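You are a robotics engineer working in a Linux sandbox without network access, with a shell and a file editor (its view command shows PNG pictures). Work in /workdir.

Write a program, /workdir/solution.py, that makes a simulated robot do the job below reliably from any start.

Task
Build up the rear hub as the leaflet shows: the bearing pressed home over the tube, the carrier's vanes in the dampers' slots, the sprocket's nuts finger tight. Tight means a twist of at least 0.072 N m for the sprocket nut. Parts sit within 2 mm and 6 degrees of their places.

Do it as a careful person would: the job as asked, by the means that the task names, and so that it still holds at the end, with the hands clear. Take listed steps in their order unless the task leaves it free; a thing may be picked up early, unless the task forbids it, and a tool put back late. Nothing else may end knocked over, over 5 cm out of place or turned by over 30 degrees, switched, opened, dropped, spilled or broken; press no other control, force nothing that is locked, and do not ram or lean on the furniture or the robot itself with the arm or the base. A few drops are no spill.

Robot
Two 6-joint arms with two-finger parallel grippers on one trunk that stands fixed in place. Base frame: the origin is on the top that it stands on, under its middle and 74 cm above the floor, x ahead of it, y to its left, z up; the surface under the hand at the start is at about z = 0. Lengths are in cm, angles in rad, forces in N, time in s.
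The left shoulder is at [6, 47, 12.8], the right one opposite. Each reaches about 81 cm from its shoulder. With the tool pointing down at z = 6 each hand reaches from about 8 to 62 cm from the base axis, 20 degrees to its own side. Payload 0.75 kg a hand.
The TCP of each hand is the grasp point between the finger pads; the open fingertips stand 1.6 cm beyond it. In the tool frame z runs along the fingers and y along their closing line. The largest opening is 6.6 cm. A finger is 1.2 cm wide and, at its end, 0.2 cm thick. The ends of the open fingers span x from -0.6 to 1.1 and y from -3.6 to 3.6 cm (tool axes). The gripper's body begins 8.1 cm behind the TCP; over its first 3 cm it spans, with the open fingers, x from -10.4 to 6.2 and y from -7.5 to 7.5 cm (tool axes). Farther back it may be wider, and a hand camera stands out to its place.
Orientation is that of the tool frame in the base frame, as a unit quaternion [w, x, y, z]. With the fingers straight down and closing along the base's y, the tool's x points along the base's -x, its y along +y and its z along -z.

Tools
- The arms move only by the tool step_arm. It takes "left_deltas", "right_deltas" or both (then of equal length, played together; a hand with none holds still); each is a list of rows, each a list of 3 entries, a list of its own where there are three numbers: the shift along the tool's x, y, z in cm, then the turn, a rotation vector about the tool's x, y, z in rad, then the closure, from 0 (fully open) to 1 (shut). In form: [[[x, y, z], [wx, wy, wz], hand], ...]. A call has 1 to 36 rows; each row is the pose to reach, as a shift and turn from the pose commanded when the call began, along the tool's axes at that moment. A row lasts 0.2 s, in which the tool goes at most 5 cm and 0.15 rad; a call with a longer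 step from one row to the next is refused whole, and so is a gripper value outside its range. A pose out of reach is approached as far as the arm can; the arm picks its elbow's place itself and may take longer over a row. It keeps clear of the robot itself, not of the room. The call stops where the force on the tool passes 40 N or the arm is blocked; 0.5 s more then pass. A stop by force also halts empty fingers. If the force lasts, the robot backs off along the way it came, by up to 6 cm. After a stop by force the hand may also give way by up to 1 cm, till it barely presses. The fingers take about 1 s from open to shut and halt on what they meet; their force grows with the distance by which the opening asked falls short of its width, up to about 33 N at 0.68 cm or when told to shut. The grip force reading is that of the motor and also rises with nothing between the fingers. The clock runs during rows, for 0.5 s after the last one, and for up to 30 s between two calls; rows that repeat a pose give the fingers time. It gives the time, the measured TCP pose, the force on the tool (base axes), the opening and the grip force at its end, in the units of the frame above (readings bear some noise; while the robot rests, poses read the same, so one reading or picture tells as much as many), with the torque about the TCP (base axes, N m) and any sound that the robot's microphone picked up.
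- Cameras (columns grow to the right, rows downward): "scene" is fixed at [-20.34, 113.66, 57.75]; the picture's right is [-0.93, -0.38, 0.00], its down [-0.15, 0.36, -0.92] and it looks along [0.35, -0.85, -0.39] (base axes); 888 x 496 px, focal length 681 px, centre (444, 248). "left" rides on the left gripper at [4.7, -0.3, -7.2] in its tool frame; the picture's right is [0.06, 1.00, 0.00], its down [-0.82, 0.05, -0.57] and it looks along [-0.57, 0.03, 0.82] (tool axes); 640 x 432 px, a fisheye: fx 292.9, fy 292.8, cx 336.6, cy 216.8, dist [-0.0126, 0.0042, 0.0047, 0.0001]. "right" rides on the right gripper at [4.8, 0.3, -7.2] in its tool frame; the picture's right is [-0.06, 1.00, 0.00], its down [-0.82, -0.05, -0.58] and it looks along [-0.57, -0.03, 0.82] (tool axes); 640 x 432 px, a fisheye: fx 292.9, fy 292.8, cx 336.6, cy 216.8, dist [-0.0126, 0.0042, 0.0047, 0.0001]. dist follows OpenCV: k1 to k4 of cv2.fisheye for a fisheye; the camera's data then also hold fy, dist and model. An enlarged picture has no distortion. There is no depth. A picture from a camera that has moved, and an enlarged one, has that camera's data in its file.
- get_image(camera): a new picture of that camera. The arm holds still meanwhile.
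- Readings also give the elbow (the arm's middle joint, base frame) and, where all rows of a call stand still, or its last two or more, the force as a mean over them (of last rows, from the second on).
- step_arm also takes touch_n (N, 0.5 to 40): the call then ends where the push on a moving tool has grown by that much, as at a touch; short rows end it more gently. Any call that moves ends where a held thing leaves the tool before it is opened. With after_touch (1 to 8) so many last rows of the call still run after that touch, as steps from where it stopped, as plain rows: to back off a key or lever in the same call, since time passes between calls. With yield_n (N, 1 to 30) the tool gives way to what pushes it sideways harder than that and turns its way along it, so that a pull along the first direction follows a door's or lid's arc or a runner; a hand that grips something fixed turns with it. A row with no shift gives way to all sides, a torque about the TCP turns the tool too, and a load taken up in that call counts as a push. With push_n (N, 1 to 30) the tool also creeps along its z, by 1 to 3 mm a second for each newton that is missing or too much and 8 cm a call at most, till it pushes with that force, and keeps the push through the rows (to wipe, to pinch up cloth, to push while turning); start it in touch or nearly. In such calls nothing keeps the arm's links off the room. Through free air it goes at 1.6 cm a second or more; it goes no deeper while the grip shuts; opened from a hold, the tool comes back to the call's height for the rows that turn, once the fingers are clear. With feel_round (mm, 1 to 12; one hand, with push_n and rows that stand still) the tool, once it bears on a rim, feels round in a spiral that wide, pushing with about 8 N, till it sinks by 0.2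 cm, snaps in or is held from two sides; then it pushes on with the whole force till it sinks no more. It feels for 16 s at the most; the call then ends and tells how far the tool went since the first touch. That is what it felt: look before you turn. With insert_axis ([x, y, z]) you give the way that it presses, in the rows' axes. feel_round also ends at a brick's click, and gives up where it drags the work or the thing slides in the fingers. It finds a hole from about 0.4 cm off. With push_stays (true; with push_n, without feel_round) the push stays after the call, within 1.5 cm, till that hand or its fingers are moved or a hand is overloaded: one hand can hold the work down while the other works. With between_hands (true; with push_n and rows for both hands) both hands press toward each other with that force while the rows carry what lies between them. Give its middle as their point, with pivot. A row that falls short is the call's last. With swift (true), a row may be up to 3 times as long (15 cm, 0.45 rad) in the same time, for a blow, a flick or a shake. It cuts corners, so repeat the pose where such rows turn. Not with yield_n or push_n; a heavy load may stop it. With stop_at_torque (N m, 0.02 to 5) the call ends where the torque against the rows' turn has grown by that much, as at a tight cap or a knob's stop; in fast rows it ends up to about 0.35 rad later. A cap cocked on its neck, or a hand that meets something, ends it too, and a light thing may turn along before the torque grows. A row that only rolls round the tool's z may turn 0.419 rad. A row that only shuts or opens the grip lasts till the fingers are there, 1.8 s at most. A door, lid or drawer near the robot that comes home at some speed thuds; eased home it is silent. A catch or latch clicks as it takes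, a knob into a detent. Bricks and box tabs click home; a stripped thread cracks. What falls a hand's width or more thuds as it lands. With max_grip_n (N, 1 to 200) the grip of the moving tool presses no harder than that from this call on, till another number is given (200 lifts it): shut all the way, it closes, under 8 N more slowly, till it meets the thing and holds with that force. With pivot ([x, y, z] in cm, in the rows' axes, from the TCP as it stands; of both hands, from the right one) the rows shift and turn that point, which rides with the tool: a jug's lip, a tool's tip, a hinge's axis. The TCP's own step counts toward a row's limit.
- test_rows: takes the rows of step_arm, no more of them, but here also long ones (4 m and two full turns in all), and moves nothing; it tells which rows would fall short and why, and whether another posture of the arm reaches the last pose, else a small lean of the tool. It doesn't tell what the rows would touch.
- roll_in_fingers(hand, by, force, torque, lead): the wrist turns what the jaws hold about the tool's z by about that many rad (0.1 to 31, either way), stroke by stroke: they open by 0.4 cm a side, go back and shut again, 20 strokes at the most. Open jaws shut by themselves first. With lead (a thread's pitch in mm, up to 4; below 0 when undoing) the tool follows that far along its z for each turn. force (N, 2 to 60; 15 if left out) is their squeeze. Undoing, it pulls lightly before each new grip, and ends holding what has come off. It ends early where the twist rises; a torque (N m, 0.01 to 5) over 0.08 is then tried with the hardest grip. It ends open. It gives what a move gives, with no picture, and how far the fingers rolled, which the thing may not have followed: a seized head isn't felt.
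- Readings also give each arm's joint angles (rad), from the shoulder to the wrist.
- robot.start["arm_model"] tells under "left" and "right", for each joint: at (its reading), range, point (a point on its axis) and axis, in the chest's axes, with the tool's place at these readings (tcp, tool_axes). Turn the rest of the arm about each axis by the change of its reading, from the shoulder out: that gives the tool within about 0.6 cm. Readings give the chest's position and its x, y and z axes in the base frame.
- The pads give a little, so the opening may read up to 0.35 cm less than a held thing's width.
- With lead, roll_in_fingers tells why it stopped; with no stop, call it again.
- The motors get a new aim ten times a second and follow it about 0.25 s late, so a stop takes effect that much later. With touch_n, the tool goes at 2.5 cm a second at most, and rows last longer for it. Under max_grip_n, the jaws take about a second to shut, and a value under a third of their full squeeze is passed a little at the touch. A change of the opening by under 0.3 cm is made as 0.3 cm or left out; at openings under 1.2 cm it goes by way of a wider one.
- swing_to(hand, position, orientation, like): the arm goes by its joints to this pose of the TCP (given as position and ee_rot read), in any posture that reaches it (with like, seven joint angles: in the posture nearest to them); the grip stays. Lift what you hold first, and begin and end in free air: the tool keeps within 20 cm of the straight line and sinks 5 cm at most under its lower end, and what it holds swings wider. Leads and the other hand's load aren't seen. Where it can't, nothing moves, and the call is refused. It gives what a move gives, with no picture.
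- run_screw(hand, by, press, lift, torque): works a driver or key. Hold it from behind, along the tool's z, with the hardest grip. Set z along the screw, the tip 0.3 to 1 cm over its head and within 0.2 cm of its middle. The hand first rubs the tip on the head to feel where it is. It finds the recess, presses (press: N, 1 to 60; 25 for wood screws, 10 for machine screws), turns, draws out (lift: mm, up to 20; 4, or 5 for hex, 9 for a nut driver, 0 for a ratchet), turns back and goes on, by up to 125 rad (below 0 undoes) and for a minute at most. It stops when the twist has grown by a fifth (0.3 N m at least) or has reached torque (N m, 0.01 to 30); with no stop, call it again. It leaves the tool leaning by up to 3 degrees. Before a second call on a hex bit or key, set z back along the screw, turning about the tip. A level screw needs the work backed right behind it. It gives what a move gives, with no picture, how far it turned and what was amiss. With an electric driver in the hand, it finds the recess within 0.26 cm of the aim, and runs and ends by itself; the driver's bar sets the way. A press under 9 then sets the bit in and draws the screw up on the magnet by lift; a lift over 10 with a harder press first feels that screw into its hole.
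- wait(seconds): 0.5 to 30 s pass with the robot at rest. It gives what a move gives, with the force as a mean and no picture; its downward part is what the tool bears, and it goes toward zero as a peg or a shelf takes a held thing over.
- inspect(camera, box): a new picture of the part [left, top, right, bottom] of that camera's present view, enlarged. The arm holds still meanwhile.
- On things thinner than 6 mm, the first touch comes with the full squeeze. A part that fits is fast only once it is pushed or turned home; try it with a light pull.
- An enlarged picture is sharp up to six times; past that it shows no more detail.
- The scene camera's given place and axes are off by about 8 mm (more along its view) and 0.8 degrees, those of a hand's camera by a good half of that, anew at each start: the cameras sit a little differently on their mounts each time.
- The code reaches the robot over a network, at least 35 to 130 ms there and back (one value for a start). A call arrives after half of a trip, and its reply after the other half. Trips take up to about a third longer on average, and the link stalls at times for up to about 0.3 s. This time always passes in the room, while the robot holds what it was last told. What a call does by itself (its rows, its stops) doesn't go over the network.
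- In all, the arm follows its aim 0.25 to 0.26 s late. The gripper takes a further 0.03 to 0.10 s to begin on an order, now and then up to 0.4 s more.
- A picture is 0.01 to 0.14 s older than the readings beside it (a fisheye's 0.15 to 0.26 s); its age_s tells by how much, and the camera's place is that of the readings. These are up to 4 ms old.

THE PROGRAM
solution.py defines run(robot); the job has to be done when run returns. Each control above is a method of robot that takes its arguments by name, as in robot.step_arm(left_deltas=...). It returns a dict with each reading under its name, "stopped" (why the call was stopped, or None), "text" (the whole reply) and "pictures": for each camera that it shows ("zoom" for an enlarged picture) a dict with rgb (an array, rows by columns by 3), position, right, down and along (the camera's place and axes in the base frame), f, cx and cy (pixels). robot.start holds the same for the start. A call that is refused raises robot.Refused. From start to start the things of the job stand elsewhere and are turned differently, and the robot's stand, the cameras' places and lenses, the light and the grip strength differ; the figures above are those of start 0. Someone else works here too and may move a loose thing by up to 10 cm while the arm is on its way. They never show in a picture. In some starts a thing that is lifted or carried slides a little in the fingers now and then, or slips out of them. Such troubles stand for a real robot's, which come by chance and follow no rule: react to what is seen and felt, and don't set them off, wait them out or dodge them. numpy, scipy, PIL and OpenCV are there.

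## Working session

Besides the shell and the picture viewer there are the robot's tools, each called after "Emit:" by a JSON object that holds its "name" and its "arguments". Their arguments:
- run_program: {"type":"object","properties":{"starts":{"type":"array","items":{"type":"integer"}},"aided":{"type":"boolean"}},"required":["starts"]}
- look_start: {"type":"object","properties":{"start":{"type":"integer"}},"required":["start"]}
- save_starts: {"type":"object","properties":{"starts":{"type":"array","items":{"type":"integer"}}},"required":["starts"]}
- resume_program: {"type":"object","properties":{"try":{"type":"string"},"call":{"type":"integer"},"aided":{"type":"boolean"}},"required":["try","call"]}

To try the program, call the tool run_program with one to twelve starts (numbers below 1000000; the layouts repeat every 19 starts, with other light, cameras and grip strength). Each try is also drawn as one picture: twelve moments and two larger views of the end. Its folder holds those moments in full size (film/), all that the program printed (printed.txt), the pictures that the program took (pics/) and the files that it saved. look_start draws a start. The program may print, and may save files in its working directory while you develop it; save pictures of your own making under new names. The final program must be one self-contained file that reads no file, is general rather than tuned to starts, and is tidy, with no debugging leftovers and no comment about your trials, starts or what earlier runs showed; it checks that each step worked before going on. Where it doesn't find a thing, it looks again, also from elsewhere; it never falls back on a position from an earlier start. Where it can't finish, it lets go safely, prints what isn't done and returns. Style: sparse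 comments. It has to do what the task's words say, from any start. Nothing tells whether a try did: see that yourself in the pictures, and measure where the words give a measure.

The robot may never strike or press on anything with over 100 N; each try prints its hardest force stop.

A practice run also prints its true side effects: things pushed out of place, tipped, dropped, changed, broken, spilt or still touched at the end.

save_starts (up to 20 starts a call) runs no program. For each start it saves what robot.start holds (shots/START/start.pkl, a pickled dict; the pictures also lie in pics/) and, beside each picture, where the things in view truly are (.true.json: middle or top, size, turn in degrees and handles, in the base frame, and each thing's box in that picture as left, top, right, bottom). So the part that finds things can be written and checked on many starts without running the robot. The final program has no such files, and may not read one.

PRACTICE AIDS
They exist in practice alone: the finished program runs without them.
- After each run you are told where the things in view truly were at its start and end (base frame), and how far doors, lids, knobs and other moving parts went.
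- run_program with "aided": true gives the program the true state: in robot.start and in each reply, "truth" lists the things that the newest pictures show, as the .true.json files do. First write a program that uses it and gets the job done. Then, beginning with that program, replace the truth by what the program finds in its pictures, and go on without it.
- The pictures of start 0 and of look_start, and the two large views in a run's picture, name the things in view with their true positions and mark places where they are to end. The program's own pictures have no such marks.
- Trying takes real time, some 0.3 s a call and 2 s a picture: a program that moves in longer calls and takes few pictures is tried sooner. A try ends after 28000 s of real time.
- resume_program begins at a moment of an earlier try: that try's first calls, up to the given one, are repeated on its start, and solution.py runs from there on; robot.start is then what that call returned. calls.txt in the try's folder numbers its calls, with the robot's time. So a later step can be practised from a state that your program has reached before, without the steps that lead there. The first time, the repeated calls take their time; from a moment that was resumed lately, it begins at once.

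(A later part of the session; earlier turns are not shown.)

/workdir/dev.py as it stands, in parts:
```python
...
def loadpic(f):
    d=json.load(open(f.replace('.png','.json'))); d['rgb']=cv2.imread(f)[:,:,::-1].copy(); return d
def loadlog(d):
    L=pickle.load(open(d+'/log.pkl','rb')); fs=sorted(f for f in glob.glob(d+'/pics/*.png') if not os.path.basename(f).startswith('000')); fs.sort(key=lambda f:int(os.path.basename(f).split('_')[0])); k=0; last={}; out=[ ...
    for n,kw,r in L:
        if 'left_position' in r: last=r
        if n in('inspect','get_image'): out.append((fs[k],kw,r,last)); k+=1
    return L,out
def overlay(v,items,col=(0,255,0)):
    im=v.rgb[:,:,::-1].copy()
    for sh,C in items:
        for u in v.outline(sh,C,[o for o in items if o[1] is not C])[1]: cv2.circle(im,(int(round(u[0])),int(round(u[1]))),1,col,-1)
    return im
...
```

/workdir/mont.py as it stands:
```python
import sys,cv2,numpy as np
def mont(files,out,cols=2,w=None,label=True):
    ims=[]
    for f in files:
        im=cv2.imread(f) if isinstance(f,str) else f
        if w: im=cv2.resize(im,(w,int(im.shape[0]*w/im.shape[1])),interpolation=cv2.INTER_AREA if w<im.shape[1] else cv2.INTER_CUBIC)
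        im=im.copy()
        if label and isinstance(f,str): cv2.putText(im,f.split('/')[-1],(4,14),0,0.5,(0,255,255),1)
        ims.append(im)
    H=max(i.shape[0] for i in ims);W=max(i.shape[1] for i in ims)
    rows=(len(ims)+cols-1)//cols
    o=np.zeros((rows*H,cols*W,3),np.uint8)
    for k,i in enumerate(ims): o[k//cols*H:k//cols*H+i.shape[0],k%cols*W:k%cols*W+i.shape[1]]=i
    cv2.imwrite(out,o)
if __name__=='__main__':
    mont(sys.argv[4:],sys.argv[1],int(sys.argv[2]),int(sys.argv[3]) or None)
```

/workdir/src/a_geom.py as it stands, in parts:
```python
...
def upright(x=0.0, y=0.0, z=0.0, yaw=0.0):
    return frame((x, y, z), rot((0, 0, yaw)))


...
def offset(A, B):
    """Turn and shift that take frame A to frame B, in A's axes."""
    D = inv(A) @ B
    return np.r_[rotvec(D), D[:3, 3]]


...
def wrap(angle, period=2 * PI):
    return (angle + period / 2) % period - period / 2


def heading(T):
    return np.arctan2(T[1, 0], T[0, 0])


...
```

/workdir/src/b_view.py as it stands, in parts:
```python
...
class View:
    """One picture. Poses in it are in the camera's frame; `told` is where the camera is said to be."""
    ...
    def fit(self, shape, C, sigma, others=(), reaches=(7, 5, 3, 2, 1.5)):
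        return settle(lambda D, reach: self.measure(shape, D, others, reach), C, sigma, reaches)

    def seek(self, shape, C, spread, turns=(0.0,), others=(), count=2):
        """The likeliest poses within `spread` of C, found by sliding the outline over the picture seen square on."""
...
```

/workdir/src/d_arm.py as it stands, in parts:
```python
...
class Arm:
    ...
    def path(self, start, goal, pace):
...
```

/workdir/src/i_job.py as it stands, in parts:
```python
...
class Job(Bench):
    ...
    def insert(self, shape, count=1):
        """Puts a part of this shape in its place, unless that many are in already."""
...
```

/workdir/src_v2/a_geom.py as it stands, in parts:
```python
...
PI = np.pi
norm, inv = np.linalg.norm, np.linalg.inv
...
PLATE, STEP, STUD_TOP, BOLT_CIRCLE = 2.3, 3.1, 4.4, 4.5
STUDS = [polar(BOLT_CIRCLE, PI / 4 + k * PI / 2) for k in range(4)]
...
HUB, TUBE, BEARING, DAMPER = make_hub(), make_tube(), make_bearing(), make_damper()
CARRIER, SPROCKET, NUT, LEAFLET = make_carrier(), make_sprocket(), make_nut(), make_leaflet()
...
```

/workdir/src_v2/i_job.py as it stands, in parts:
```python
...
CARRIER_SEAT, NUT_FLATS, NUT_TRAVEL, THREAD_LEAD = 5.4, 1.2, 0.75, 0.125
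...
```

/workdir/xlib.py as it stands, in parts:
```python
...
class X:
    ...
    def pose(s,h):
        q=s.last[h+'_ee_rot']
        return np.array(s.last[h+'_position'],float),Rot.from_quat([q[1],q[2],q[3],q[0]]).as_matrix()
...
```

```bash
cd /workdir && cat src/i_job.py; cat devrobot.py xdev.py
```

```text
# ---------------------------------------------------------------- the job

TIGHT = 0.15  # N m: the 0.072 asked for, and a margin for the wrist's friction


class Job(Bench):
    def __init__(self, robot):
        super().__init__(robot)
        self.views, self.leaflet_views, self.failures, self.refused = [], [], 0, robot.Refused

    def survey(self):
        """Finds the large parts, calibrates the arms on them, and then finds the rest."""
        for arm in self.arms:
            self.park(arm)
        for arm in self.arms:
            if not arm.finger_matches:
                arm.find_mount()
        for arm in self.arms:
            self.travel(arm, arm.aloft(0.72, 30, 0.9))
            self.leaflet_views.append(arm.look(box=(122, 0, 550, 428)))
            self.views += self.sweep(arm, self.SWEEPS[self.failures % 2])
        sightings = self.large_sightings(self.views)
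        if not all(t.known for t in (self.hub, self.carrier, self.sprocket)):
            raise Hitch('hub, carrier and sprocket are not all to be seen')
        sightings = calibrate(self.arms, sightings)
        self.find_leaflet(self.leaflet_views)
        for arm in self.arms[::-1]:
            sightings += self.close_sightings(arm)
        calibrate(self.arms, sightings)
        self.things.append(Thing(STAND, 0.0, at_height(self.sprocket.pose, 0)))
        self.take_stock(self.views)
        for arm in self.arms:
            if not all(t.known for t in self.things):
                self.take_stock(self.sweep(arm, self.SWEEPS[1]))

    def close_sightings(self, arm):
        nearest = min((self.hub, self.carrier, self.sprocket), key=lambda t: abs(arm.span(t.pose) - 36))
        sightings = []
        for thing, twist in ((self.hub, 0), (nearest, 1.4), (nearest, 0), (nearest, -1.4)):
            H = self.vantage(arm, np.r_[thing.xy, thing.top], 21, twist)
            if H is not None:
                self.travel(arm, H)
                view = arm.look(thing.bounds(1.5))
                match = self.match(view, thing, 1.5, (0.05, 0.05, 0.1, 1, 1, 1))
                if match.score > 0.55:
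                    sightings.append((view, thing, match))
        return sightings

    def hub_lane(self):
        """Where the hub is best worked on, and which things are in the way there."""
        here = self.hub.xy
        grid = np.array([here] + [(x, y) for x in range(21, 46) for y in range(-20, 21)])
        cost = 0.05 * norm(grid - here, axis=1) + 1.5 * np.maximum(21 - grid[:, 0], 0)
        cost[1:] += 1
        loose = [t for t in self.loose() if t.known]
        for arm, other in (self.arms, self.arms[::-1]):
            own = [t.shape for t in loose if other.span(t.pose) > max(arm.span(t.pose), 52)]
            if own or arm.span(self.hub.pose) < other.span(self.hub.pose) and all(other.span(t.pose) > 52 for t in loose):
                limit = 49.5 if DAMPER in own else 52
                cost += 1.5 * np.maximum(norm(grid - arm.links.shoulder[:2], axis=1) - limit, 0) ** 1.5
        movable = {}
        for thing in self.standing():
            if not thing.fitted:
                touching = HUB.radius + thing.shape.radius
                room = 6 if thing.askew else {NUT: 5.2, TUBE: 2.5, BEARING: 2.5, DAMPER: 1.5}.get(thing.shape, 1.0)
                blocks = ((off_segment(thing.xy, here, grid) < min(touching + 1.2, norm(thing.xy - here) - 0.1))
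                          | (norm(grid - thing.xy, axis=1) < touching + room))
                if thing.shape in (STAND, SPROCKET) or thing.askew or blocks[0] and not self.plan([thing]):
                    cost += 100 * blocks
                else:
                    cost += (6 if thing.shape is CARRIER else 2.5) * blocks
                    movable[thing] = blocks
        best = cost.argmin()
        return (here, grid[best]), [t for t, blocks in movable.items() if blocks[best]]

    def settle_hub(self):
        """Slides the hub, which is too heavy to lift, to where the arms that have parts for it reach it well."""
        thing = self.carrier if self.carrier.fitted else self.hub
        for _ in range(8):
            if not self.crown.known:
                self.look_for([self.crown])
            lane, blockers = self.hub_lane()
            move = frame((*lane[1] - lane[0], 0))
            way = norm(move[:3, 3]) > 1.5 and self.plan(
                [thing], lambda _, arm, grip: 0.1 * max(arm.span(move @ thing.pose), arm.span(thing.pose)))
            if not (way or blockers):
                return
            self.empty_hands(lane)
            if blockers:
                self.shift(blockers, lane)
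            else:
                self.slide(move, *way)

    def empty_hands(self, lane=None):
        for arm in self.arms:
            if arm.load:
                self.set_down(arm, lane)

    def slide(self, move, thing, arm, grip, pose):
        self.grasp(thing, arm, grip, pose)
        goal, held = move @ arm.hand, inv(arm.hand) @ thing.pose
        try:
            for _ in range(2):
                H, rest = arm.hand, (goal - arm.hand)[:3, 3]
                if norm(rest[:2]) > 0.5:
                    arm.follow(frame(rest * t) @ H for t in np.linspace(0, 1, int(norm(rest) / 0.7) + 2)[1:])
        finally:
            self.place(thing, levelled(arm.hand @ held, thing.rest))
        arm.bear(0, 2)
        arm.jaws(grip.opening)
        arm.rise(self.clearance(thing, arm.hand))
        self.sight(arm, self.crown, 2.0)

    def recover(self):
        """Stands what has been dropped upright on the table again, unless it fell into its place."""
        for _ in range(16):
            strays = [t for t in self.loose() if t.dropped or t.askew]
            if not strays:
                return
            self.empty_hands()
            stray = min(strays, key=lambda t: t.known)
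            if not self.crown.known:
                self.look_for([self.crown])
            if not stray.known:
                self.look_for([stray])
            elif stray.askew:
                if not self.plan([stray]) and stray.points[:, 2].min() < 1:
                    self.settle_hub()
                self.shift([stray])
        raise Hitch('a dropped part cannot be stood upright')

    def best_seat(self, arm, grip, shape):
        base, places = self.seats(shape)
        cost, pose = self.easiest(arm, [base.pose @ P for P in places], grip, self.stack, FITS[shape].entry + 3)
        return cost, base, places[0] if pose is None else inv(base.pose) @ pose

    def fetch(self, shape):
        """Returns the arm that holds a part of this shape, picking one up if need be."""
        for _ in range(4):
            for arm in self.arms:
                if (arm.load and arm.load.shape is shape and self.failures % 3 < 2
                        and self.best_seat(arm, arm.hold, shape)[0] < np.inf):
                    return arm
            self.empty_hands()
            self.recover()
            if not any(t.known for t in self.loose(shape)):
                self.look_for(self.loose(shape))
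            things = [t for t in self.loose(shape) if t.known]
            way = self.plan(things, lambda _, arm, grip: self.best_seat(arm, grip, shape)[0])
            if way:
                self.pick(*way)
                return way[1]
            self.shift(things)
        raise Hitch(f'the {shape.name} cannot be brought to the hub')

    def glance_past(self, arm, hover):
        """Checks the hub from beside it, as a wide load hides it from above."""
        asides = [hover @ frame((-2, side * 13.5, 2)) for side in (-1, 1)]
        asides = [H for H in asides if self.effort(arm, H, arm.width, rise=0) < np.inf]
        if asides:
            self.travel(arm, min(asides, key=lambda H: apart(H, arm.hand)))
            self.sight(arm, self.hub)

    def insert(self, shape, count=1):
        """Puts a part of this shape in its place, unless that many are in already."""
        self.recover()
        if sum(t.fitted for t in self.things if t.shape is shape) >= count:
            return
        if not self.crown.known or shape is TUBE or self.failures:
            self.settle_hub()
        fit, arm = FITS[shape], self.fetch(shape)
        thing = arm.load
        _, base, place = self.best_seat(arm, arm.hold, shape)

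        def goal(dz):
            return raised(base.pose @ place @ inv(arm.held), dz)
        if shape is CARRIER:
            self.glance_past(arm, goal(fit.entry + 3))
        self.travel(arm, goal(fit.entry + 3))
        self.sight_load(arm)
        if shape is not CARRIER:
            self.sight(arm, self.crown)
        for _ in range(3):
            if self.effort(arm, goal(fit.entry), arm.width, self.stack) == np.inf:
                raise Hitch(f'the {shape.name} cannot be put in from this grip')
            arm.line_up(goal(fit.entry), arm.held[:3, 3])
            if self.sight_load(arm) < 0.08:
                break
        arm.lower(goal(fit.lowest)[2, 3], 0.35 if shape in (NUT, BEARING) else 0.5)
        if arm.height > goal(fit.inside)[2, 3]:
            arm.feel_round()
        if arm.height > goal(fit.inside)[2, 3]:
            arm.rise(fit.entry + 1)
            raise Hitch(f'the {shape.name} does not go in')
        self.let_go(arm, 0.0)
        thing.seat(base, place)
        if shape is not NUT:
            self.check_seat(arm, thing)

    def check_seat(self, arm, thing):
        """Looks whether a part that has been let go lies level and right down in its seat."""
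        view, rest = arm.look(thing.bounds(1.0)), thing.rest
        thing.rest += 0.5 * (thing.shape is BEARING)
        match = self.match(view, thing, 0.4, (0.02, 0.02, 0.05 if thing.shape.fold else 0.01, 0.2, 0.2, 0.4))
        seen, thing.rest = view.pose @ match.pose, rest
        if match.score < 0.4 or not thing.seated(seen, thing.pose):
            thing.lose(seen)
            raise Hitch(f'the {thing.shape.name} is not in its seat')

    def upright_arm(self, poses, opening):
        """The arm that most easily takes all these poses over the assembly."""
        costs = [max(self.effort(arm, H, opening, self.stack) for H in poses(arm)) + 0.5 * arm.parked for arm in self.arms]
        if min(costs) == np.inf:
            raise Hitch('no arm gets straight over the hub')
        return self.arms[int(np.argmin(costs))]

    def press_bearing(self):
        """Presses on the outer ring with both fingertips, harder and harder, till it snaps home."""
        def over(arm):
            return upright(*self.hub.xy, self.hub.top, arm.bearing(self.hub.pose) + 0.5 * self.failures) @ frame((0.32, 0, 0))
        if not self.hub.known or self.failures:
            self.settle_hub()
        arm = self.upright_arm(lambda arm: [over(arm)], 3.0)
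        arm.set_opening(3.0)
        self.travel(arm, raised(over(arm), 5))
        self.sight(arm, self.hub)
        arm.line_up(raised(over(arm), 0.7))
        arm.lower(self.hub.top - 0.3)
        for force, rows in ((12, 2), (22, 2), (30, 2), (36, 2), (48, 1), (58, 1), (68, 1)):
            if any('snap' in a.sounds for a in self.arms):
                break
            arm.bear(force, rows)
        arm.bear(0, 2)
        arm.rise(5)
        if not any('snap' in a.sounds for a in self.arms):
            raise Hitch('the bearing has not snapped home')

    def sight_nut(self, arm, nut):
        """Looks how far down its stud a nut is, and how its flats are turned."""
        view, matches = arm.look(nut.bounds(1.2)), []
        for nut.rest in self.sprocket.top + np.linspace(0, NUT_TRAVEL, 4):
            matches.append(self.match(view, nut, 0.15, (0.006, 0.006, 0.4, 0.05, 0.05, 0.15)))
        match = max(matches, key=lambda m: m.score)
        if match.score < 0.45:
            nut.lose(nut.pose)
            raise Hitch('the nut is not on its stud')
        seen = view.pose @ match.pose
        nut.rest = np.clip(seen[2, 3], self.sprocket.top, self.sprocket.top + NUT_TRAVEL)
        nut.pose = upright(*nut.xy, nut.rest, heading(seen))

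    def tighten(self, nut):
        """Runs a nut down its stud in strokes of five flats, till the wrist feels it tight."""
        stroke, grip = 5 * PI / 3, Grip((0, 0, 0.55), PI / 2, NUT_FLATS, 2.6, ahead=0)
        if not self.crown.known or self.failures:
            self.settle_hub()
        arm = self.upright_arm(lambda arm: [H for H in turned(nut.pose @ grip.pose, 12)
                                            if abs(arm.links.joints(H)[5]) < 2.7], grip.opening)

        def start():
            return min((T @ grip.pose for T in turned(nut.pose, 6)),
                       key=lambda H: abs(arm.links.joints(H)[5] - arm.zero[5] + 2.3))
        arm.set_opening(grip.opening)
        self.travel(arm, raised(upright(*nut.xy, nut.rest, heading(start())), 4.2))
        self.sight(arm, self.sprocket)
        self.sight_nut(arm, nut)
        goal = start()
        arm.line_up(raised(goal, 0.5))
        arm.lower(goal[2, 3])
        first, total = arm.height, 0.0
        while total < 55:
            arm.jaws(0)
            if abs(arm.width - grip.width) > 0.2:
                raise Hitch('the fingers have not got the nut')
            before = arm.q[5]
            if self.turn_nut(arm, min(stroke, 2.85 - before)):
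                break
            back = PI / 3 * np.floor((arm.q[5] + 2.85) / (PI / 3))
            total += arm.q[5] - before
            arm.jaws(grip.opening)
            arm.roll(-back, 0.4)
            height = first - min(nut.rest - self.sprocket.top, total * THREAD_LEAD / (2 * PI))
            if arm.height < height - 0.1:
                arm.rise(height - arm.height)
            arm.lower(height)
        arm.jaws(grip.opening)
        arm.rise(4)
        if total >= 55:
            raise Hitch('the nut does not get tight')
        nut.rest = self.sprocket.top
        nut.pose, nut.tight = at_height(nut.pose, nut.rest), True

    @staticmethod
    def turn_nut(arm, angle):
        """Turns the held nut by this much at most, in short steps once it resists; True if it got tight."""
        end = arm.q[5] + angle
        while arm.q[5] < end - 0.1:
            arm.roll(end - arm.q[5], 0.22, stop_at_torque=0.1, may_stop=True)
            if not arm.stopped and arm.twist < 0.08:
                break
            for k in range(8):
                arm.roll(0.07, 0.1)
                if abs(arm.width - NUT_FLATS) > 0.2:
                    raise Hitch('the fingers have slipped off the nut')
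                if arm.twist > TIGHT:
                    return True
                if k > 2 and arm.twist < 0.06:
                    break
        return False

    def fit_nut(self, count):
        self.insert(NUT, count)
        self.tighten(next(t for t in self.stack if t.shape is NUT and not t.tight))

    def centre_carrier(self):
        for arm in self.arms:
            H = self.vantage(arm, np.r_[self.hub.xy, 6], 23, leans=(0.5, 0.65, 0.35))
            if H is not None:
                arm.set_opening(arm.OPEN)
                self.travel(arm, H)
                view = arm.look(put(self.hub.pose, drum(8.3, 7) + (0, 0, 3)))

    def regroup(self):
        """Frees a hand that grips something by mistake, and lifts it clear."""
        for arm in self.arms:
            if not arm.parked:
                if not arm.load and arm.closure == 1:
                    arm.jaws(arm.width + 1)
                if arm.height < self.crown.top + 3:
                    arm.rise(3)

    def attempt(self, step, *arguments):
        """Tries a step till it works; returns what hindered it if it never does."""
        hitches = []
        while len(hitches) < 14 and sum(isinstance(hitch, Missing) for hitch in hitches) < 2:
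            self.failures = len(hitches)
            try:
                if hitches:
                    self.regroup()
                step(*arguments)
                return None
            except (Hitch, self.refused) as hitch:
                hitches.append(hitch)
        return hitches[-1]

    def stand_down(self):
        self.regroup()
        self.empty_hands()
        for arm in self.arms:
            self.park(arm)


def run(robot):
    job = Job(robot)
    steps = [('finding the parts', job.survey), ('tube', job.insert, TUBE), ('bearing', job.insert, BEARING),
             ('pressing the bearing', job.press_bearing), *((f'damper {n}', job.insert, DAMPER, n) for n in range(1, 5)),
             ('carrier', job.insert, CARRIER), ('sprocket', job.insert, SPROCKET),
             *((f'nut {n}', job.fit_nut, n) for n in range(1, 5)), ('centring the carrier', job.centre_carrier)]
    for k, (_, *step) in enumerate(steps):
        reason = job.attempt(*step)
        if reason:
            print(f'Not done: {", ".join(name for name, *_ in steps[k:])} ({reason})')
            break
    job.attempt(job.stand_down)


# ---- dev only
import pickle as _pk, time as _tm
np.set_printoptions(suppress=True, linewidth=170, precision=3)
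class Rec:
    def __init__(s, robot):
        s.r = robot; s.start = robot.start; s.Refused = robot.Refused; s.truth = {}; s.n = 0; s.npic = 0
        s.log = [('start', {}, s.strip(robot.start))]; s.see(robot.start); s.last_truth = robot.start.get('truth')
    def strip(s, r):
        o = {k: v for k, v in r.items() if k != 'pictures'}
        o['pictures'] = {c: {k: v for k, v in p.items() if k != 'rgb'} for c, p in r.get('pictures', {}).items()}
        return o
    def see(s, r):
        t = r.get('truth')
        if t: s.last_truth = t
    def things(s, name):
        t = s.last_truth; t = t['things'] if isinstance(t, dict) else t
        return [x for x in t if name in x['name']]
    def __getattr__(s, name):
        def call(**kw):
            r = getattr(s.r, name)(**kw); s.n += 1; s.npic += len(r.get('pictures', {})); s.see(r)
            s.log.append((name, kw, s.strip(r))); return r
        return call
    def save(s): _pk.dump(s.log, open('log.pkl', 'wb'))
def true_pose(t): return upright(t['centre'][0], t['centre'][1], t['foot_top_z'][0], np.radians(t['yaw']))
def fmt(T): return '(%.2f %.2f %.2f | %.1f tilt %.1f)' % (*T[:3, 3], np.degrees(heading(T)), np.degrees(tilt(T)))
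def fd(d): return '[%.2f %.2f %.2f deg | %.2f %.2f %.2f]' % (*np.degrees(d[:3]), *d[3:])


# ---- trace (dev only)
import traceback as _tb
NAME = {'tube': 'tube', 'bearing': 'bearing', 'damper': 'damper', 'carrier': 'carrier', 'sprocket': 'rear sprocket', 'nut': 'nut', 'hub': 'hub'}
_R = None; _F = None; _J = None
def T_(*a): print('%4d' % _R.n, *a, file=_F, flush=True)
def _true(shape, near):
    L = _R.things(NAME.get(shape.name.split()[-1], '?')) if _R.last_truth else []
    if not L: return 'unseen'
    t = min(L, key=lambda t: norm(np.array(t['centre']) - near[:3, 3]))
    d = np.array(t['centre'][:2]) - near[:2, 3]
    return 'true d(%.1f %.1f) z%s yaw %.0f tilt %s' % (*d, t['foot_top_z'], np.degrees(wrap(np.radians(t['yaw']) - heading(near), 2 * PI / shape.fold)) if shape.fold else 0, t['tilt'])
def _wrap(cls, name, after=None, before=None):
    old = getattr(cls, name)
    def new(self, *a, **k):
        if before: before(self, *a, **k)
        r = old(self, *a, **k)
        if after: after(r, self, *a, **k)
        return r
    setattr(cls, name, new)
_init = Hitch.__init__
def _hitch(self, *a): _init(self, *a); T_('!! HITCH', str(a[0])[:170])
Hitch.__init__ = _hitch
_wrap(Bench, 'match', lambda m, b, v, t, *a: T_('   match', v.arm.side[0], t.shape.name, '%.2f n%d' % (m.score, m.samples), fd(offset(t.pose, v.pose @ m.pose)), _true(t.shape, v.pose @ m.pose @ frame(t.shape.middle))))
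_fit = View.fit; _scores = []
def _fit2(self, *a, **k): m = _fit(self, *a, **k); _scores.append(m.score); del _scores[:-60]; return m
View.fit = _fit2
_wrap(Bench, 'sight_load', lambda r, b, arm: T_('   held %.2f/%.2f slid %.2f' % (_scores[0], max(_scores[1:]), r), fd(offset(inv(arm.grip.pose), arm.held)), 'w %.2f' % arm.width, _true(arm.load.shape, arm.hand @ arm.held @ frame(arm.load.shape.middle))), lambda *a: _scores.clear())
_wrap(Bench, 'grasp', lambda r, b, t, arm, g, p: T_('   grasped w %.2f push %.1f' % (arm.width, arm.push), fd(offset(inv(g.pose), arm.held))), lambda b, t, arm, g, p: T_(' GRASP', t.shape.name, arm.side, fmt(t.pose), 'span %.0f cost %.1f q5 %.1f w %.2f/%.1f tilt %.0f' % (arm.span(t.pose), g.cost, arm.links.joints(p @ g.pose)[5], g.width, g.opening, np.degrees(tilt(p @ g.pose)))))
_wrap(Arm, 'lower', lambda r, arm, z, *a, **k: T_('   lower', 'left %.2f push %.1f' % (arm.height - z, arm.push)))
_wrap(Arm, 'bear', lambda r, arm, f, n: T_('   bear', f, 'z %.2f' % arm.height, _R.log[-1][2][arm.side + '_contact_force'], arm.sounds, (arm.stopped or '')[:90]))
_wrap(Arm, 'roll', lambda r, arm, a, p, **k: (k or 0 < a < 0.2) and T_('   roll %.2f q5 %.2f z %.2f Mz %.2f w %.2f' % (a, arm.q[5], arm.height, arm.twist, arm.width), _R.log[-1][2][arm.side + '_contact_force'], (arm.stopped or '')[29:62]))
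_wrap(Arm, 'feel_round', lambda r, arm: T_('   feel z %.2f' % arm.height, (arm.stopped or '')[29:110]))
_wrap(Bench, 'set_down', None, lambda b, arm, lane=None: T_(' SET DOWN', arm.load.shape.name))
_wrap(Table, 'identify', lambda r, b, sh, views, c, spread, *a: T_('   identify', sh.name, len(views), c.round(1), '%.1f -> %.2f' % (spread, r[0]), r[1] is not None and (fmt(r[1]), _true(sh, r[1] @ frame(sh.middle)))))
_wrap(Table, 'note_find', lambda r, b, t, p: T_('   FIND', t.shape.name, 'askew' * t.askew, 'fitted' * t.fitted, fmt(t.pose)))
_wrap(Bench, 'let_go', None, lambda b, arm, rest: T_('   let go', fmt(arm.hand @ arm.held), 'hand tilt %.0f' % np.degrees(tilt(arm.hand))))
_wrap(Bench, 'look_for', None, lambda b, ts: T_(' LOOK FOR', ts[0].shape.name))
_wrap(Table, 'take_stock', lambda r, b, views: T_('   stock', len(views), 'missing', [t.shape.name for t in b.things if not t.known]))
_wrap(Job, 'hub_lane', lambda r, b: T_('   lane', r[0], [t.shape.name for t in r[1]]))
_wrap(Job, 'survey', lambda r, b: T_('   found', ' '.join('%s(%.0f,%.0f)' % (t.shape.name[:3], *t.xy) for t in b.things if t.known), [np.degrees(a.zero).round(1).tolist() for a in b.arms]))
def _state(b): return _pk.dumps({k: v for k, v in b.__dict__.items() if k in ('leaflet', 'doubted')} | dict(arms=[{k: v for k, v in a.__dict__.items() if k not in ('robot', 'lens', 'links', 'load', 'grip', 'finger_matches')} for a in b.arms], things=[dict(t.__dict__, shape=t.shape.name) for t in b.things], doubted=[]))
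_states = {}
def _step(b, step, *a):
    global _J
    _J = b; _states[len(_states)] = (_R.n, _state(b)); _pk.dump(_states, open('states.pkl', 'wb')); T_('STEP', len(_states) - 1, step.__name__, [getattr(x, 'name', x) for x in a], 't %.0f' % _R.log[-1][2].get('clock', 0))
_wrap(Job, 'attempt', None, _step)
_run = run
def run(robot):
    global _R, _F
    _R = Rec(robot); _F = open('trace.txt', 'w')
    try: _run(_R)
    except Exception: print(_tb.format_exc()[-900:])
    finally:
        _R.save(); print('calls', _R.n, 'hitches', sum('HITCH' in l for l in open('trace.txt')))
```

```bash
cd /workdir && grep -n "class Grip" -A14 src_v2/g_grips.py; python3 -m pyflakes solution.py 2>&1 | head; which pylint pyflakes flake8; cat dev.py | head -60; cat pl.py
```

```text
5:class Grip:
6-    """A way to hold a part: the hand's pose in the part's frame, the width held and the opening to come with."""
7-
8-    def __init__(self, place, yaw, width, opening, lean=0.0, ahead=0.25, cost=0.0):
9-        self.width, self.opening, self.cost = width, opening, cost + 4 * abs(lean)
10-        self.pose = upright(*place, yaw) @ leaning(lean) @ frame((ahead, 0, 0))
11-
12-
13-def grips_for(shape, lean):
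14-    if shape is TUBE:
15-        return [Grip((0, 0, 3.4), 0, 1.55, 3.4, lean)]
16-    if shape is BEARING:
17-        return [Grip((0, 0, 0.5), 0, 3.55, 5.2, lean)]
18-    if shape is DAMPER:
19-        return [grip for s in (-1, 1) for flip in (0, PI) for grip in (
python3.13: No module named pyflakes
import os
os.environ.setdefault('OMP_NUM_THREADS','1'); os.environ.setdefault('OPENBLAS_NUM_THREADS','1')
import glob, json, pickle
for _f in sorted(glob.glob('/workdir/src/[a-y]_*.py')): exec(compile(open(_f).read(),_f,'exec'))
from mont import mont
np.set_printoptions(suppress=True,linewidth=170,precision=3)
def loadpic(f):
    d=json.load(open(f.replace('.png','.json'))); d['rgb']=cv2.imread(f)[:,:,::-1].copy(); return d
def loadlog(d):
    L=pickle.load(open(d+'/log.pkl','rb')); fs=sorted(f for f in glob.glob(d+'/pics/*.png') if not os.path.basename(f).startswith('000')); fs.sort(key=lambda f:int(os.path.basename(f).split('_')[0])); k=0; last={}; out=[]
    for n,kw,r in L:
        if 'left_position' in r: last=r
        if n in('inspect','get_image'): out.append((fs[k],kw,r,last)); k+=1
    return L,out
def overlay(v,items,col=(0,255,0)):
    im=v.rgb[:,:,::-1].copy()
    for sh,C in items:
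        for u in v.outline(sh,C,[o for o in items if o[1] is not C])[1]: cv2.circle(im,(int(round(u[0])),int(round(u[1]))),1,col,-1)
    return im
def tool_of(r,h):
    q=r[h+'_ee_rot']; return frame(r[h+'_position'],Rotation.from_quat([q[1],q[2],q[3],q[0]]).as_matrix())
from ev import *
def bench(n):
    st=pickle.load(open('runs/029_start%d/log.pkl'%n,'rb'))[0][2]
    st['pictures']={c:dict(p,rgb=np.zeros((432,640,3),np.uint8)) for c,p in st['pictures'].items()}
    class R: start=st; Refused=Exception
    return Job(R)
def run(i):
    n,k,s,e,tb,T,p=CASES[i]; b=bench(n); b.things=tb.things; b.hub=tb.things[0]; b.leaflet=e['leaflet']
    b.carrier=next((t for t in b.things if t.shape is CARRIER),Thing(CARRIER)); b.sprocket=next(t for t in b.things if t.shape is SPROCKET)
    if s is CARRIER: b.things=[t for t in b.things if t.shape is not CARRIER]
    b.things=[t for t in b.things if not t.askew or k==0]
    th=Thing(s,0,T); b.things.append(th); b.note_find(th,T); t=time.time()
    head='%s %d:%d t%.0f z%.1f'%(s.name[:4],n,k,np.degrees(tilt(th.pose)),th.middle[2])
    if not th.askew: return head+(' fitted' if th.fitted else ' upright')
    spots=cache(lambda thing,arm: b.free_spots(arm,thing,None)[:40:12])
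    way=b.plan([th],lambda thing,arm,grip: b.best_rest(arm,s,grip,spots(thing,arm))[0])
    if not way: return head+' NO WAY %.0fs'%(time.time()-t)
    _,arm,g,P=way; c,H=b.best_rest(arm,s,g,spots(th,arm)); R=H@inv(g.pose)
    return head+' %s w%.2f/%.1f gcost %.1f eff %.1f handtilt %.0f -> %.0f residual %.0f  %.0fs'%(arm.side,g.width,g.opening,g.cost,b.effort(arm,P@g.pose,g.opening),np.degrees(tilt(P@g.pose)),np.degrees(tilt(H)),np.degrees(tilt(R)),time.time()-t)
if __name__=='__main__':
    import multiprocessing as mp
    t=time.time(); print([(s.name,len(all_round_grips(s))) for s in (TUBE,BEARING,DAMPER,CARRIER,SPROCKET,NUT)],time.time()-t)
    CASES=list(cases(sys.argv[1:]))
    print('\n'.join(sorted(mp.Pool(2).map(run,range(len(CASES)),1))))which: no pylint in (/usr/local/sbin:/usr/local/bin:/usr/sbin:/usr/bin:/sbin:/bin)
which: no pyflakes in (/usr/local/sbin:/usr/local/bin:/usr/sbin:/usr/bin:/sbin:/bin)
which: no flake8 in (/usr/local/sbin:/usr/local/bin:/usr/sbin:/usr/bin:/sbin:/bin)
```

```bash
cd /workdir && sed -i 's/Grip((0, 0, 0.55), PI \/ 2, NUT_FLATS, 2.6, ahead=0)/Grip(upright(z=0.55, yaw=PI \/ 2), NUT_FLATS, 2.6)/' src/i_job.py && cat > tmp/c1.py <<'E'
import sys; sys.path.insert(0,'/workdir')
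from dev import *
import glob
for d in sorted(glob.glob('runs/028_start*'))+['runs/030_start300']+sorted(glob.glob('runs/02[67]*')):
    try: L,out=loadlog(d)
    except Exception as e: print(d,e); continue
    tr=[r['truth'] for n,kw,r in L if r.get('truth')]
    if not tr: continue
    t=tr[-1]; t=t['things'] if isinstance(t,dict) else t
    print(d,[o[0].split('/')[-1] for o in out[-2:]])
    for x in t:
        if any(k in x['name'] for k in ('hub','carrier','rear sprocket')): print('   ',x['name'],x['centre'],x['yaw'],x['tilt'],x['foot_top_z'])
E
python3 tmp/c1.py
```

```text
runs/028_start228 ['1133_zoom.png', '1135_zoom.png']
    rear wheel hub [16.2, -3.3, 3.5] -77.0 0 [0.0, 7.1]
    sprocket carrier [16.1, -3.4, 7.7] 13.0 0 [5.4, 10.0]
    rear sprocket [21.9, 3.0, 5.7] -154.0 46 [-1.2, 12.5]
runs/028_start229 ['608_zoom.png', '609_zoom.png']
    rear wheel hub [19.4, 1.3, 3.5] -99.0 0 [0.0, 7.1]
    sprocket carrier [19.5, 1.4, 7.7] -99.0 0 [5.4, 10.0]
    rear sprocket [19.5, 1.4, 8.0] 170.0 0 [7.7, 8.3]
runs/028_start230 ['668_zoom.png', '671_zoom.png']
    rear wheel hub [19.7, -0.4, 3.5] -76.0 0 [0.0, 7.1]
    sprocket carrier [19.7, -0.2, 7.7] -76.0 0 [5.4, 10.0]
    rear sprocket [19.7, -0.1, 8.0] -167.0 0 [7.7, 8.3]
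runs/028_start231 ['132_zoom.png', '149_zoom.png']
    rear wheel hub [38.1, -6.7, 3.5] -86.0 0 [0.0, 7.1]
    sprocket carrier [32.2, -26.4, 2.3] -88.0 0 [0.0, 4.6]
    rear sprocket [34.5, 11.0, 2.5] -90.0 0 [2.2, 2.8]
runs/028_start232 ['1489_zoom.png', '1491_zoom.png']
    rear wheel hub [19.7, 0.2, 3.5] -155.0 0 [0.0, 7.1]
    sprocket carrier [19.6, 0.2, 7.7] 23.0 0 [5.4, 10.0]
    rear sprocket [19.6, 0.2, 8.0] -157.0 0 [7.7, 8.3]
runs/028_start233 ['1191_zoom.png', '1194_zoom.png']
    rear wheel hub [21.9, -0.8, 3.5] -143.0 0 [0.0, 7.1]
    sprocket carrier [34.2, -12.4, 2.3] -57.0 0 [0.0, 4.6]
    rear sprocket [39.5, 26.0, 2.5] -90.0 0 [2.2, 2.8]
runs/028_start234 ['1138_zoom.png', '1141_zoom.png']
    rear wheel hub [23.6, -1.2, 3.5] -80.0 0 [0.0, 7.1]
    sprocket carrier [23.6, -1.2, 7.7] -80.0 0 [5.4, 10.0]
    rear sprocket [23.6, -1.2, 8.0] -170.0 0 [7.7, 8.3]
runs/028_start235 ['728_zoom.png', '731_zoom.png']
    rear wheel hub [20.8, 0.2, 3.5] -69.0 0 [0.0, 7.1]
    sprocket carrier [20.8, 0.2, 7.7] -70.0 0 [5.4, 10.0]
    rear sprocket [20.8, 0.2, 8.0] -161.0 0 [7.7, 8.3]
runs/028_start236 ['713_zoom.png', '716_zoom.png']
    rear wheel hub [25.3, -0.6, 3.5] -84.0 0 [0.0, 7.1]
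    sprocket carrier [25.3, -0.6, 7.7] -86.0 0 [5.4, 10.0]
    rear sprocket [25.3, -0.6, 8.0] -177.0 0 [7.7, 8.3]
runs/028_start237 ['686_zoom.png', '689_zoom.png']
    rear wheel hub [23.0, -0.7, 3.5] -82.0 0 [0.0, 7.1]
    sprocket carrier [23.0, -0.8, 7.7] 98.0 0 [5.4, 10.0]
    rear sprocket [23.0, -0.8, 8.0] -172.0 0 [7.7, 8.3]
runs/028_start238 ['111_zoom.png', '125_zoom.png']
    rear wheel hub [13.7, 13.1, 3.5] 103.0 0 [0.0, 7.1]
    sprocket carrier [39.3, -23.9, 2.3] 5.0 0 [0.0, 4.6]
    rear sprocket [39.5, 16.0, 2.5] -90.0 0 [2.2, 2.8]
runs/028_start239 ['730_zoom.png', '732_zoom.png']
    rear wheel hub [23.0, -1.0, 3.5] -85.0 0 [0.0, 7.1]
    sprocket carrier [22.9, -0.9, 7.7] 94.0 0 [5.4, 10.0]
    rear sprocket [22.9, -0.8, 8.0] -176.0 0 [7.7, 8.3]
runs/030_start300 [Errno 2] No such file or directory: 'runs/030_start300/log.pkl'
runs/026_start209 ['719_zoom.png', '720_zoom.png']
    rear wheel hub [20.3, 1.4, 3.5] -74.0 0 [0.0, 7.1]
    sprocket carrier [20.3, 1.5, 7.7] 15.0 0 [5.4, 10.0]
    rear sprocket [20.4, 1.5, 8.0] -166.0 0 [7.7, 8.3]
runs/026_start213 ['572_zoom.png', '573_zoom.png']
    rear wheel hub [22.8, -2.8, 3.5] -162.0 0 [0.0, 7.1]
    sprocket carrier [22.9, -2.9, 7.7] 18.0 0 [5.4, 10.0]
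    rear sprocket [22.9, -2.8, 8.0] -163.0 0 [7.7, 8.3]
runs/026_start217 ['663_zoom.png', '664_zoom.png']
    rear wheel hub [26.3, -1.8, 3.5] -92.0 0 [0.0, 7.1]
    sprocket carrier [26.2, -1.7, 7.7] -91.0 0 [5.4, 10.0]
    rear sprocket [26.2, -1.7, 8.0] 179.0 0 [7.7, 8.3]
runs/026_start223 ['665_zoom.png', '666_zoom.png']
    rear wheel hub [22.6, -2.2, 3.5] 109.0 0 [0.0, 7.1]
    sprocket carrier [22.5, -2.2, 7.7] -162.0 0 [5.4, 10.0]
    rear sprocket [22.6, -2.2, 8.0] -72.0 0 [7.7, 8.3]
runs/027_start223 [Errno 2] No such file or directory: 'runs/027_start223/log.pkl'
```

```bash
cd /workdir && python3 mont.py tmp/m.png 3 520 runs/028_start230/pics/668_zoom.png runs/028_start230/pics/671_zoom.png runs/028_start234/pics/1138_zoom.png runs/028_start234/pics/1141_zoom.png runs/028_start236/pics/713_zoom.png runs/028_start236/pics/716_zoom.png
```

```text
(no output)
```

View /workdir/tmp/m.png

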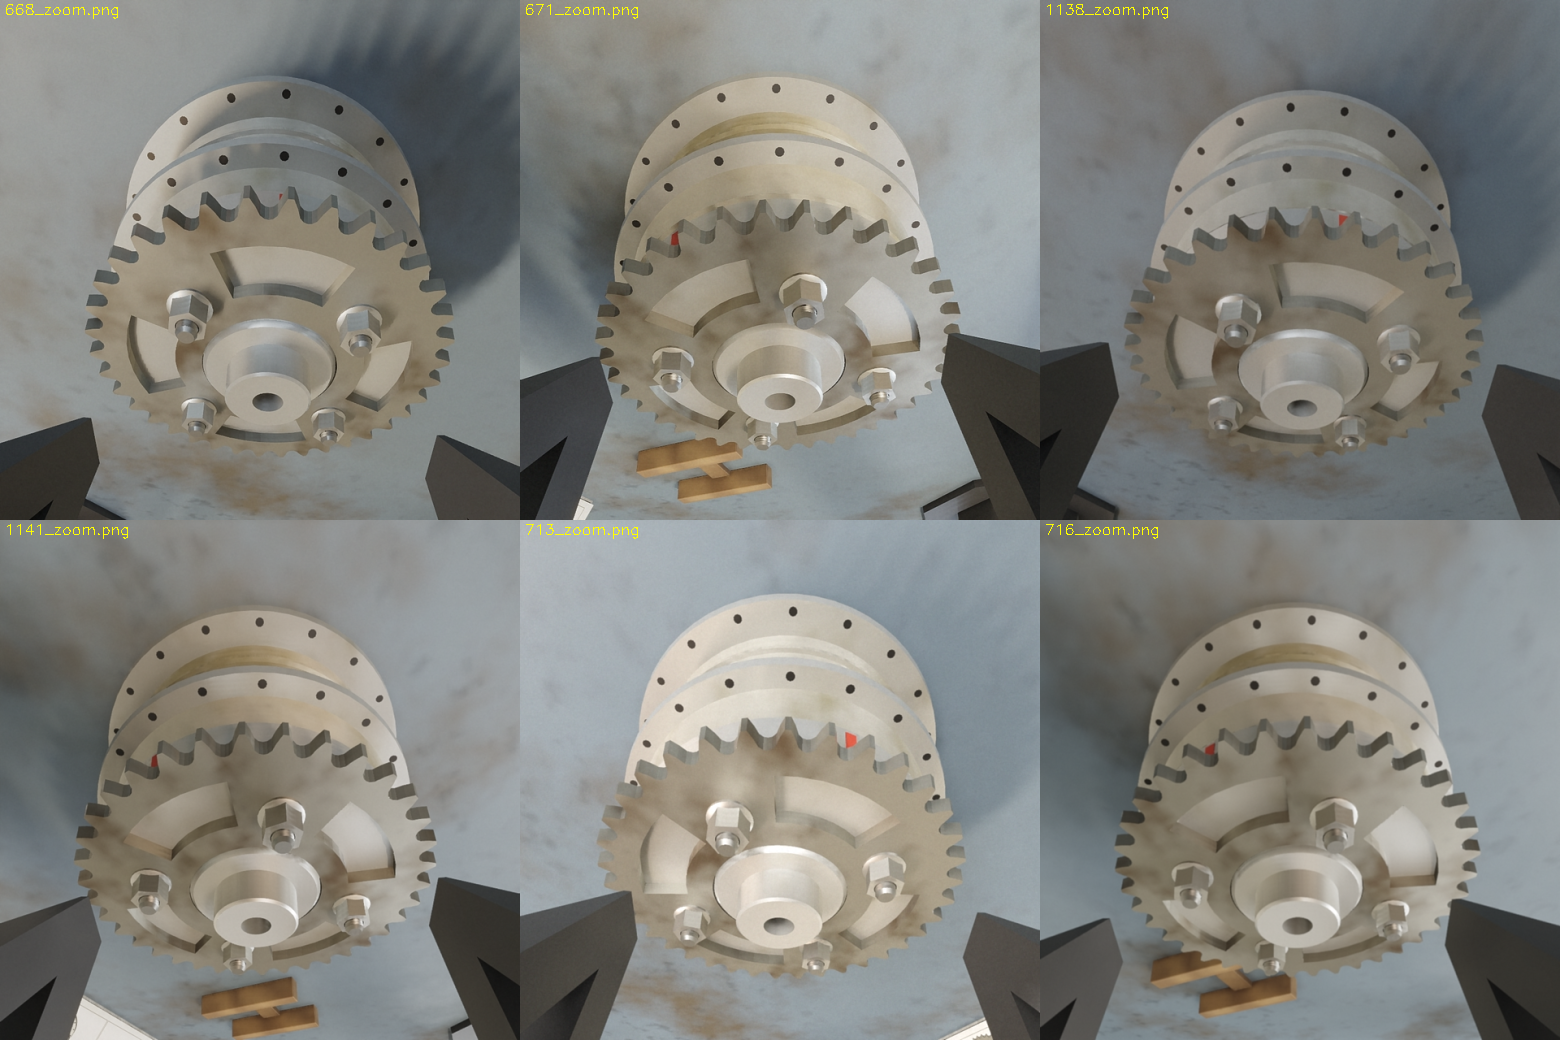

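```bash
cd /workdir && cat > tmp/c2.py <<'E'
import sys; sys.path.insert(0,'/workdir')
from dev import *
ims=[]
for d in ['runs/028_start%d'%n for n in (230,234,235,236,237)]:
    L,out=loadlog(d)
    t=[r['truth'] for n,kw,r in L if r.get('truth')][-1]; t=t['things'] if isinstance(t,dict) else t
    g=lambda k:[upright(*x['centre'][:2],x['foot_top_z'][0],np.radians(x['yaw'])) for x in t if k in x['name']][0]
    H,Cr,S=g('hub'),g('carrier'),g('rear sprocket')
    print(d,'true carrier',(Cr-H)[:2,3],'sprocket',(S-H)[:2,3], np.degrees(wrap(heading(Cr)-heading(H),PI/2)))
    for f,kw,r,last in out[-2:]:
        v=View(loadpic(f)); C=inv(v.told)@S
        cov=[(CARRIER,C@upright(z=-PLATE))]
        ms=[v.fit(SPROCKET,D,(.05,.05,.2,2,2,1.5),reaches=(12,10,7,5,3,2,1.5)) for D in v.seek(SPROCKET,C,5,SPROCKET.turns,count=3)]
        m=max(ms,key=lambda m:m.score); C=m.pose
        C=C@upright(yaw=-PI/2*np.rint(heading(inv(S)@v.told@C)/(PI/2)))
        nuts=[(NUT,C@upright(*xy,.6)) for xy in STUDS]
        ms=v.fit(SPROCKET,C,(.02,.02,.02,.3,.3,.5),[(CARRIER,C@upright(z=-PLATE))]+nuts,(3,2,1.5)); C=ms.pose
        Cc=C@upright(z=-PLATE)
        mc=v.fit(CARRIER,Cc,(1e-4,1e-4,.02,.2,.2,1e-3),[(SPROCKET,C)]+nuts,(4,3,2,1.5))
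        Ch=mc.pose@upright(z=-CARRIER_SEAT)
        mh=max((v.fit(HUB,Ch@upright(x,y,0,a),(1e-4,1e-4,.03,.2,.2,1e-3),[(SPROCKET,C),(CARRIER,mc.pose)],(7,5,3,2,1.5)) for x,y,a in [(0,0,0),(.2,0,0),(-.2,0,0),(0,.2,0),(0,-.2,0),(0,0,.04),(0,0,-.04)]),key=lambda m:m.score)
        W=H@inv(mh.pose)
        W=upright(yaw=heading(v.told@mh.pose))@inv(mh.pose)
        print('   %.2f %.2f n%d %.2f n%d'%(ms.score,mc.score,mc.samples,mh.score,mh.samples),(W@mc.pose)[:2,3],(W@C)[:2,3],np.degrees([offset(mh.pose,mc.pose)[2],offset(mh.pose,C)[2]]).round(1))
        ims.append(overlay(v,[(SPROCKET,C),(CARRIER,mc.pose),(HUB,mh.pose)]))
        pickle.dump((v,mh.pose,C),open('tmp/cen%d.pkl'%len(ims),'wb'))
cv2.imwrite('tmp/m.png',np.hstack(ims[:2]))
E
python3 tmp/c2.py
```

```text
runs/028_start230 true carrier [0.  0.2] sprocket [0.  0.3] 0.0
   0.80 0.58 n193 0.81 n57 [0.012 0.208] [0.019 0.263] [-0.2 -0.7]
   0.18 0.13 n193 0.32 n80 [0.29  0.244] [0.234 0.145] [1.3 1.2]
runs/028_start234 true carrier [0. 0.] sprocket [0. 0.] 0.0
   0.80 0.60 n193 0.63 n77 [-0.009 -0.069] [-0.016 -0.014] [-0.4 -0.4]
   0.79 0.69 n192 0.78 n71 [-0.004 -0.08 ] [-0.017 -0.054] [-0.4 -0.4]
runs/028_start235 true carrier [0. 0.] sprocket [0. 0.] -1.0000000000000013
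   0.71 0.56 n188 0.57 n75 [0.005 0.028] [-0.013  0.038] [-1.5 -2.1]
   0.77 0.67 n194 0.76 n74 [0.01  0.007] [-0.014 -0.005] [-1.6 -2.2]
runs/028_start236 true carrier [0. 0.] sprocket [0. 0.] -2.0000000000000027
   0.69 0.55 n190 0.49 n82 [-0.026  0.01 ] [-0.037 -0.012] [-1.7 -2.3]
   0.76 0.69 n193 0.70 n74 [-0.024 -0.001] [-0.041 -0.052] [-1.7 -2.3]
runs/028_start237 true carrier [ 0.  -0.1] sprocket [ 0.  -0.1] 0.0
   0.83 0.55 n192 0.74 n79 [-0.011 -0.16 ] [ 0.008 -0.111] [0.3 0.1]
   0.79 0.63 n189 0.75 n60 [-0.007 -0.172] [ 0.009 -0.156] [0.3 0.1]
```

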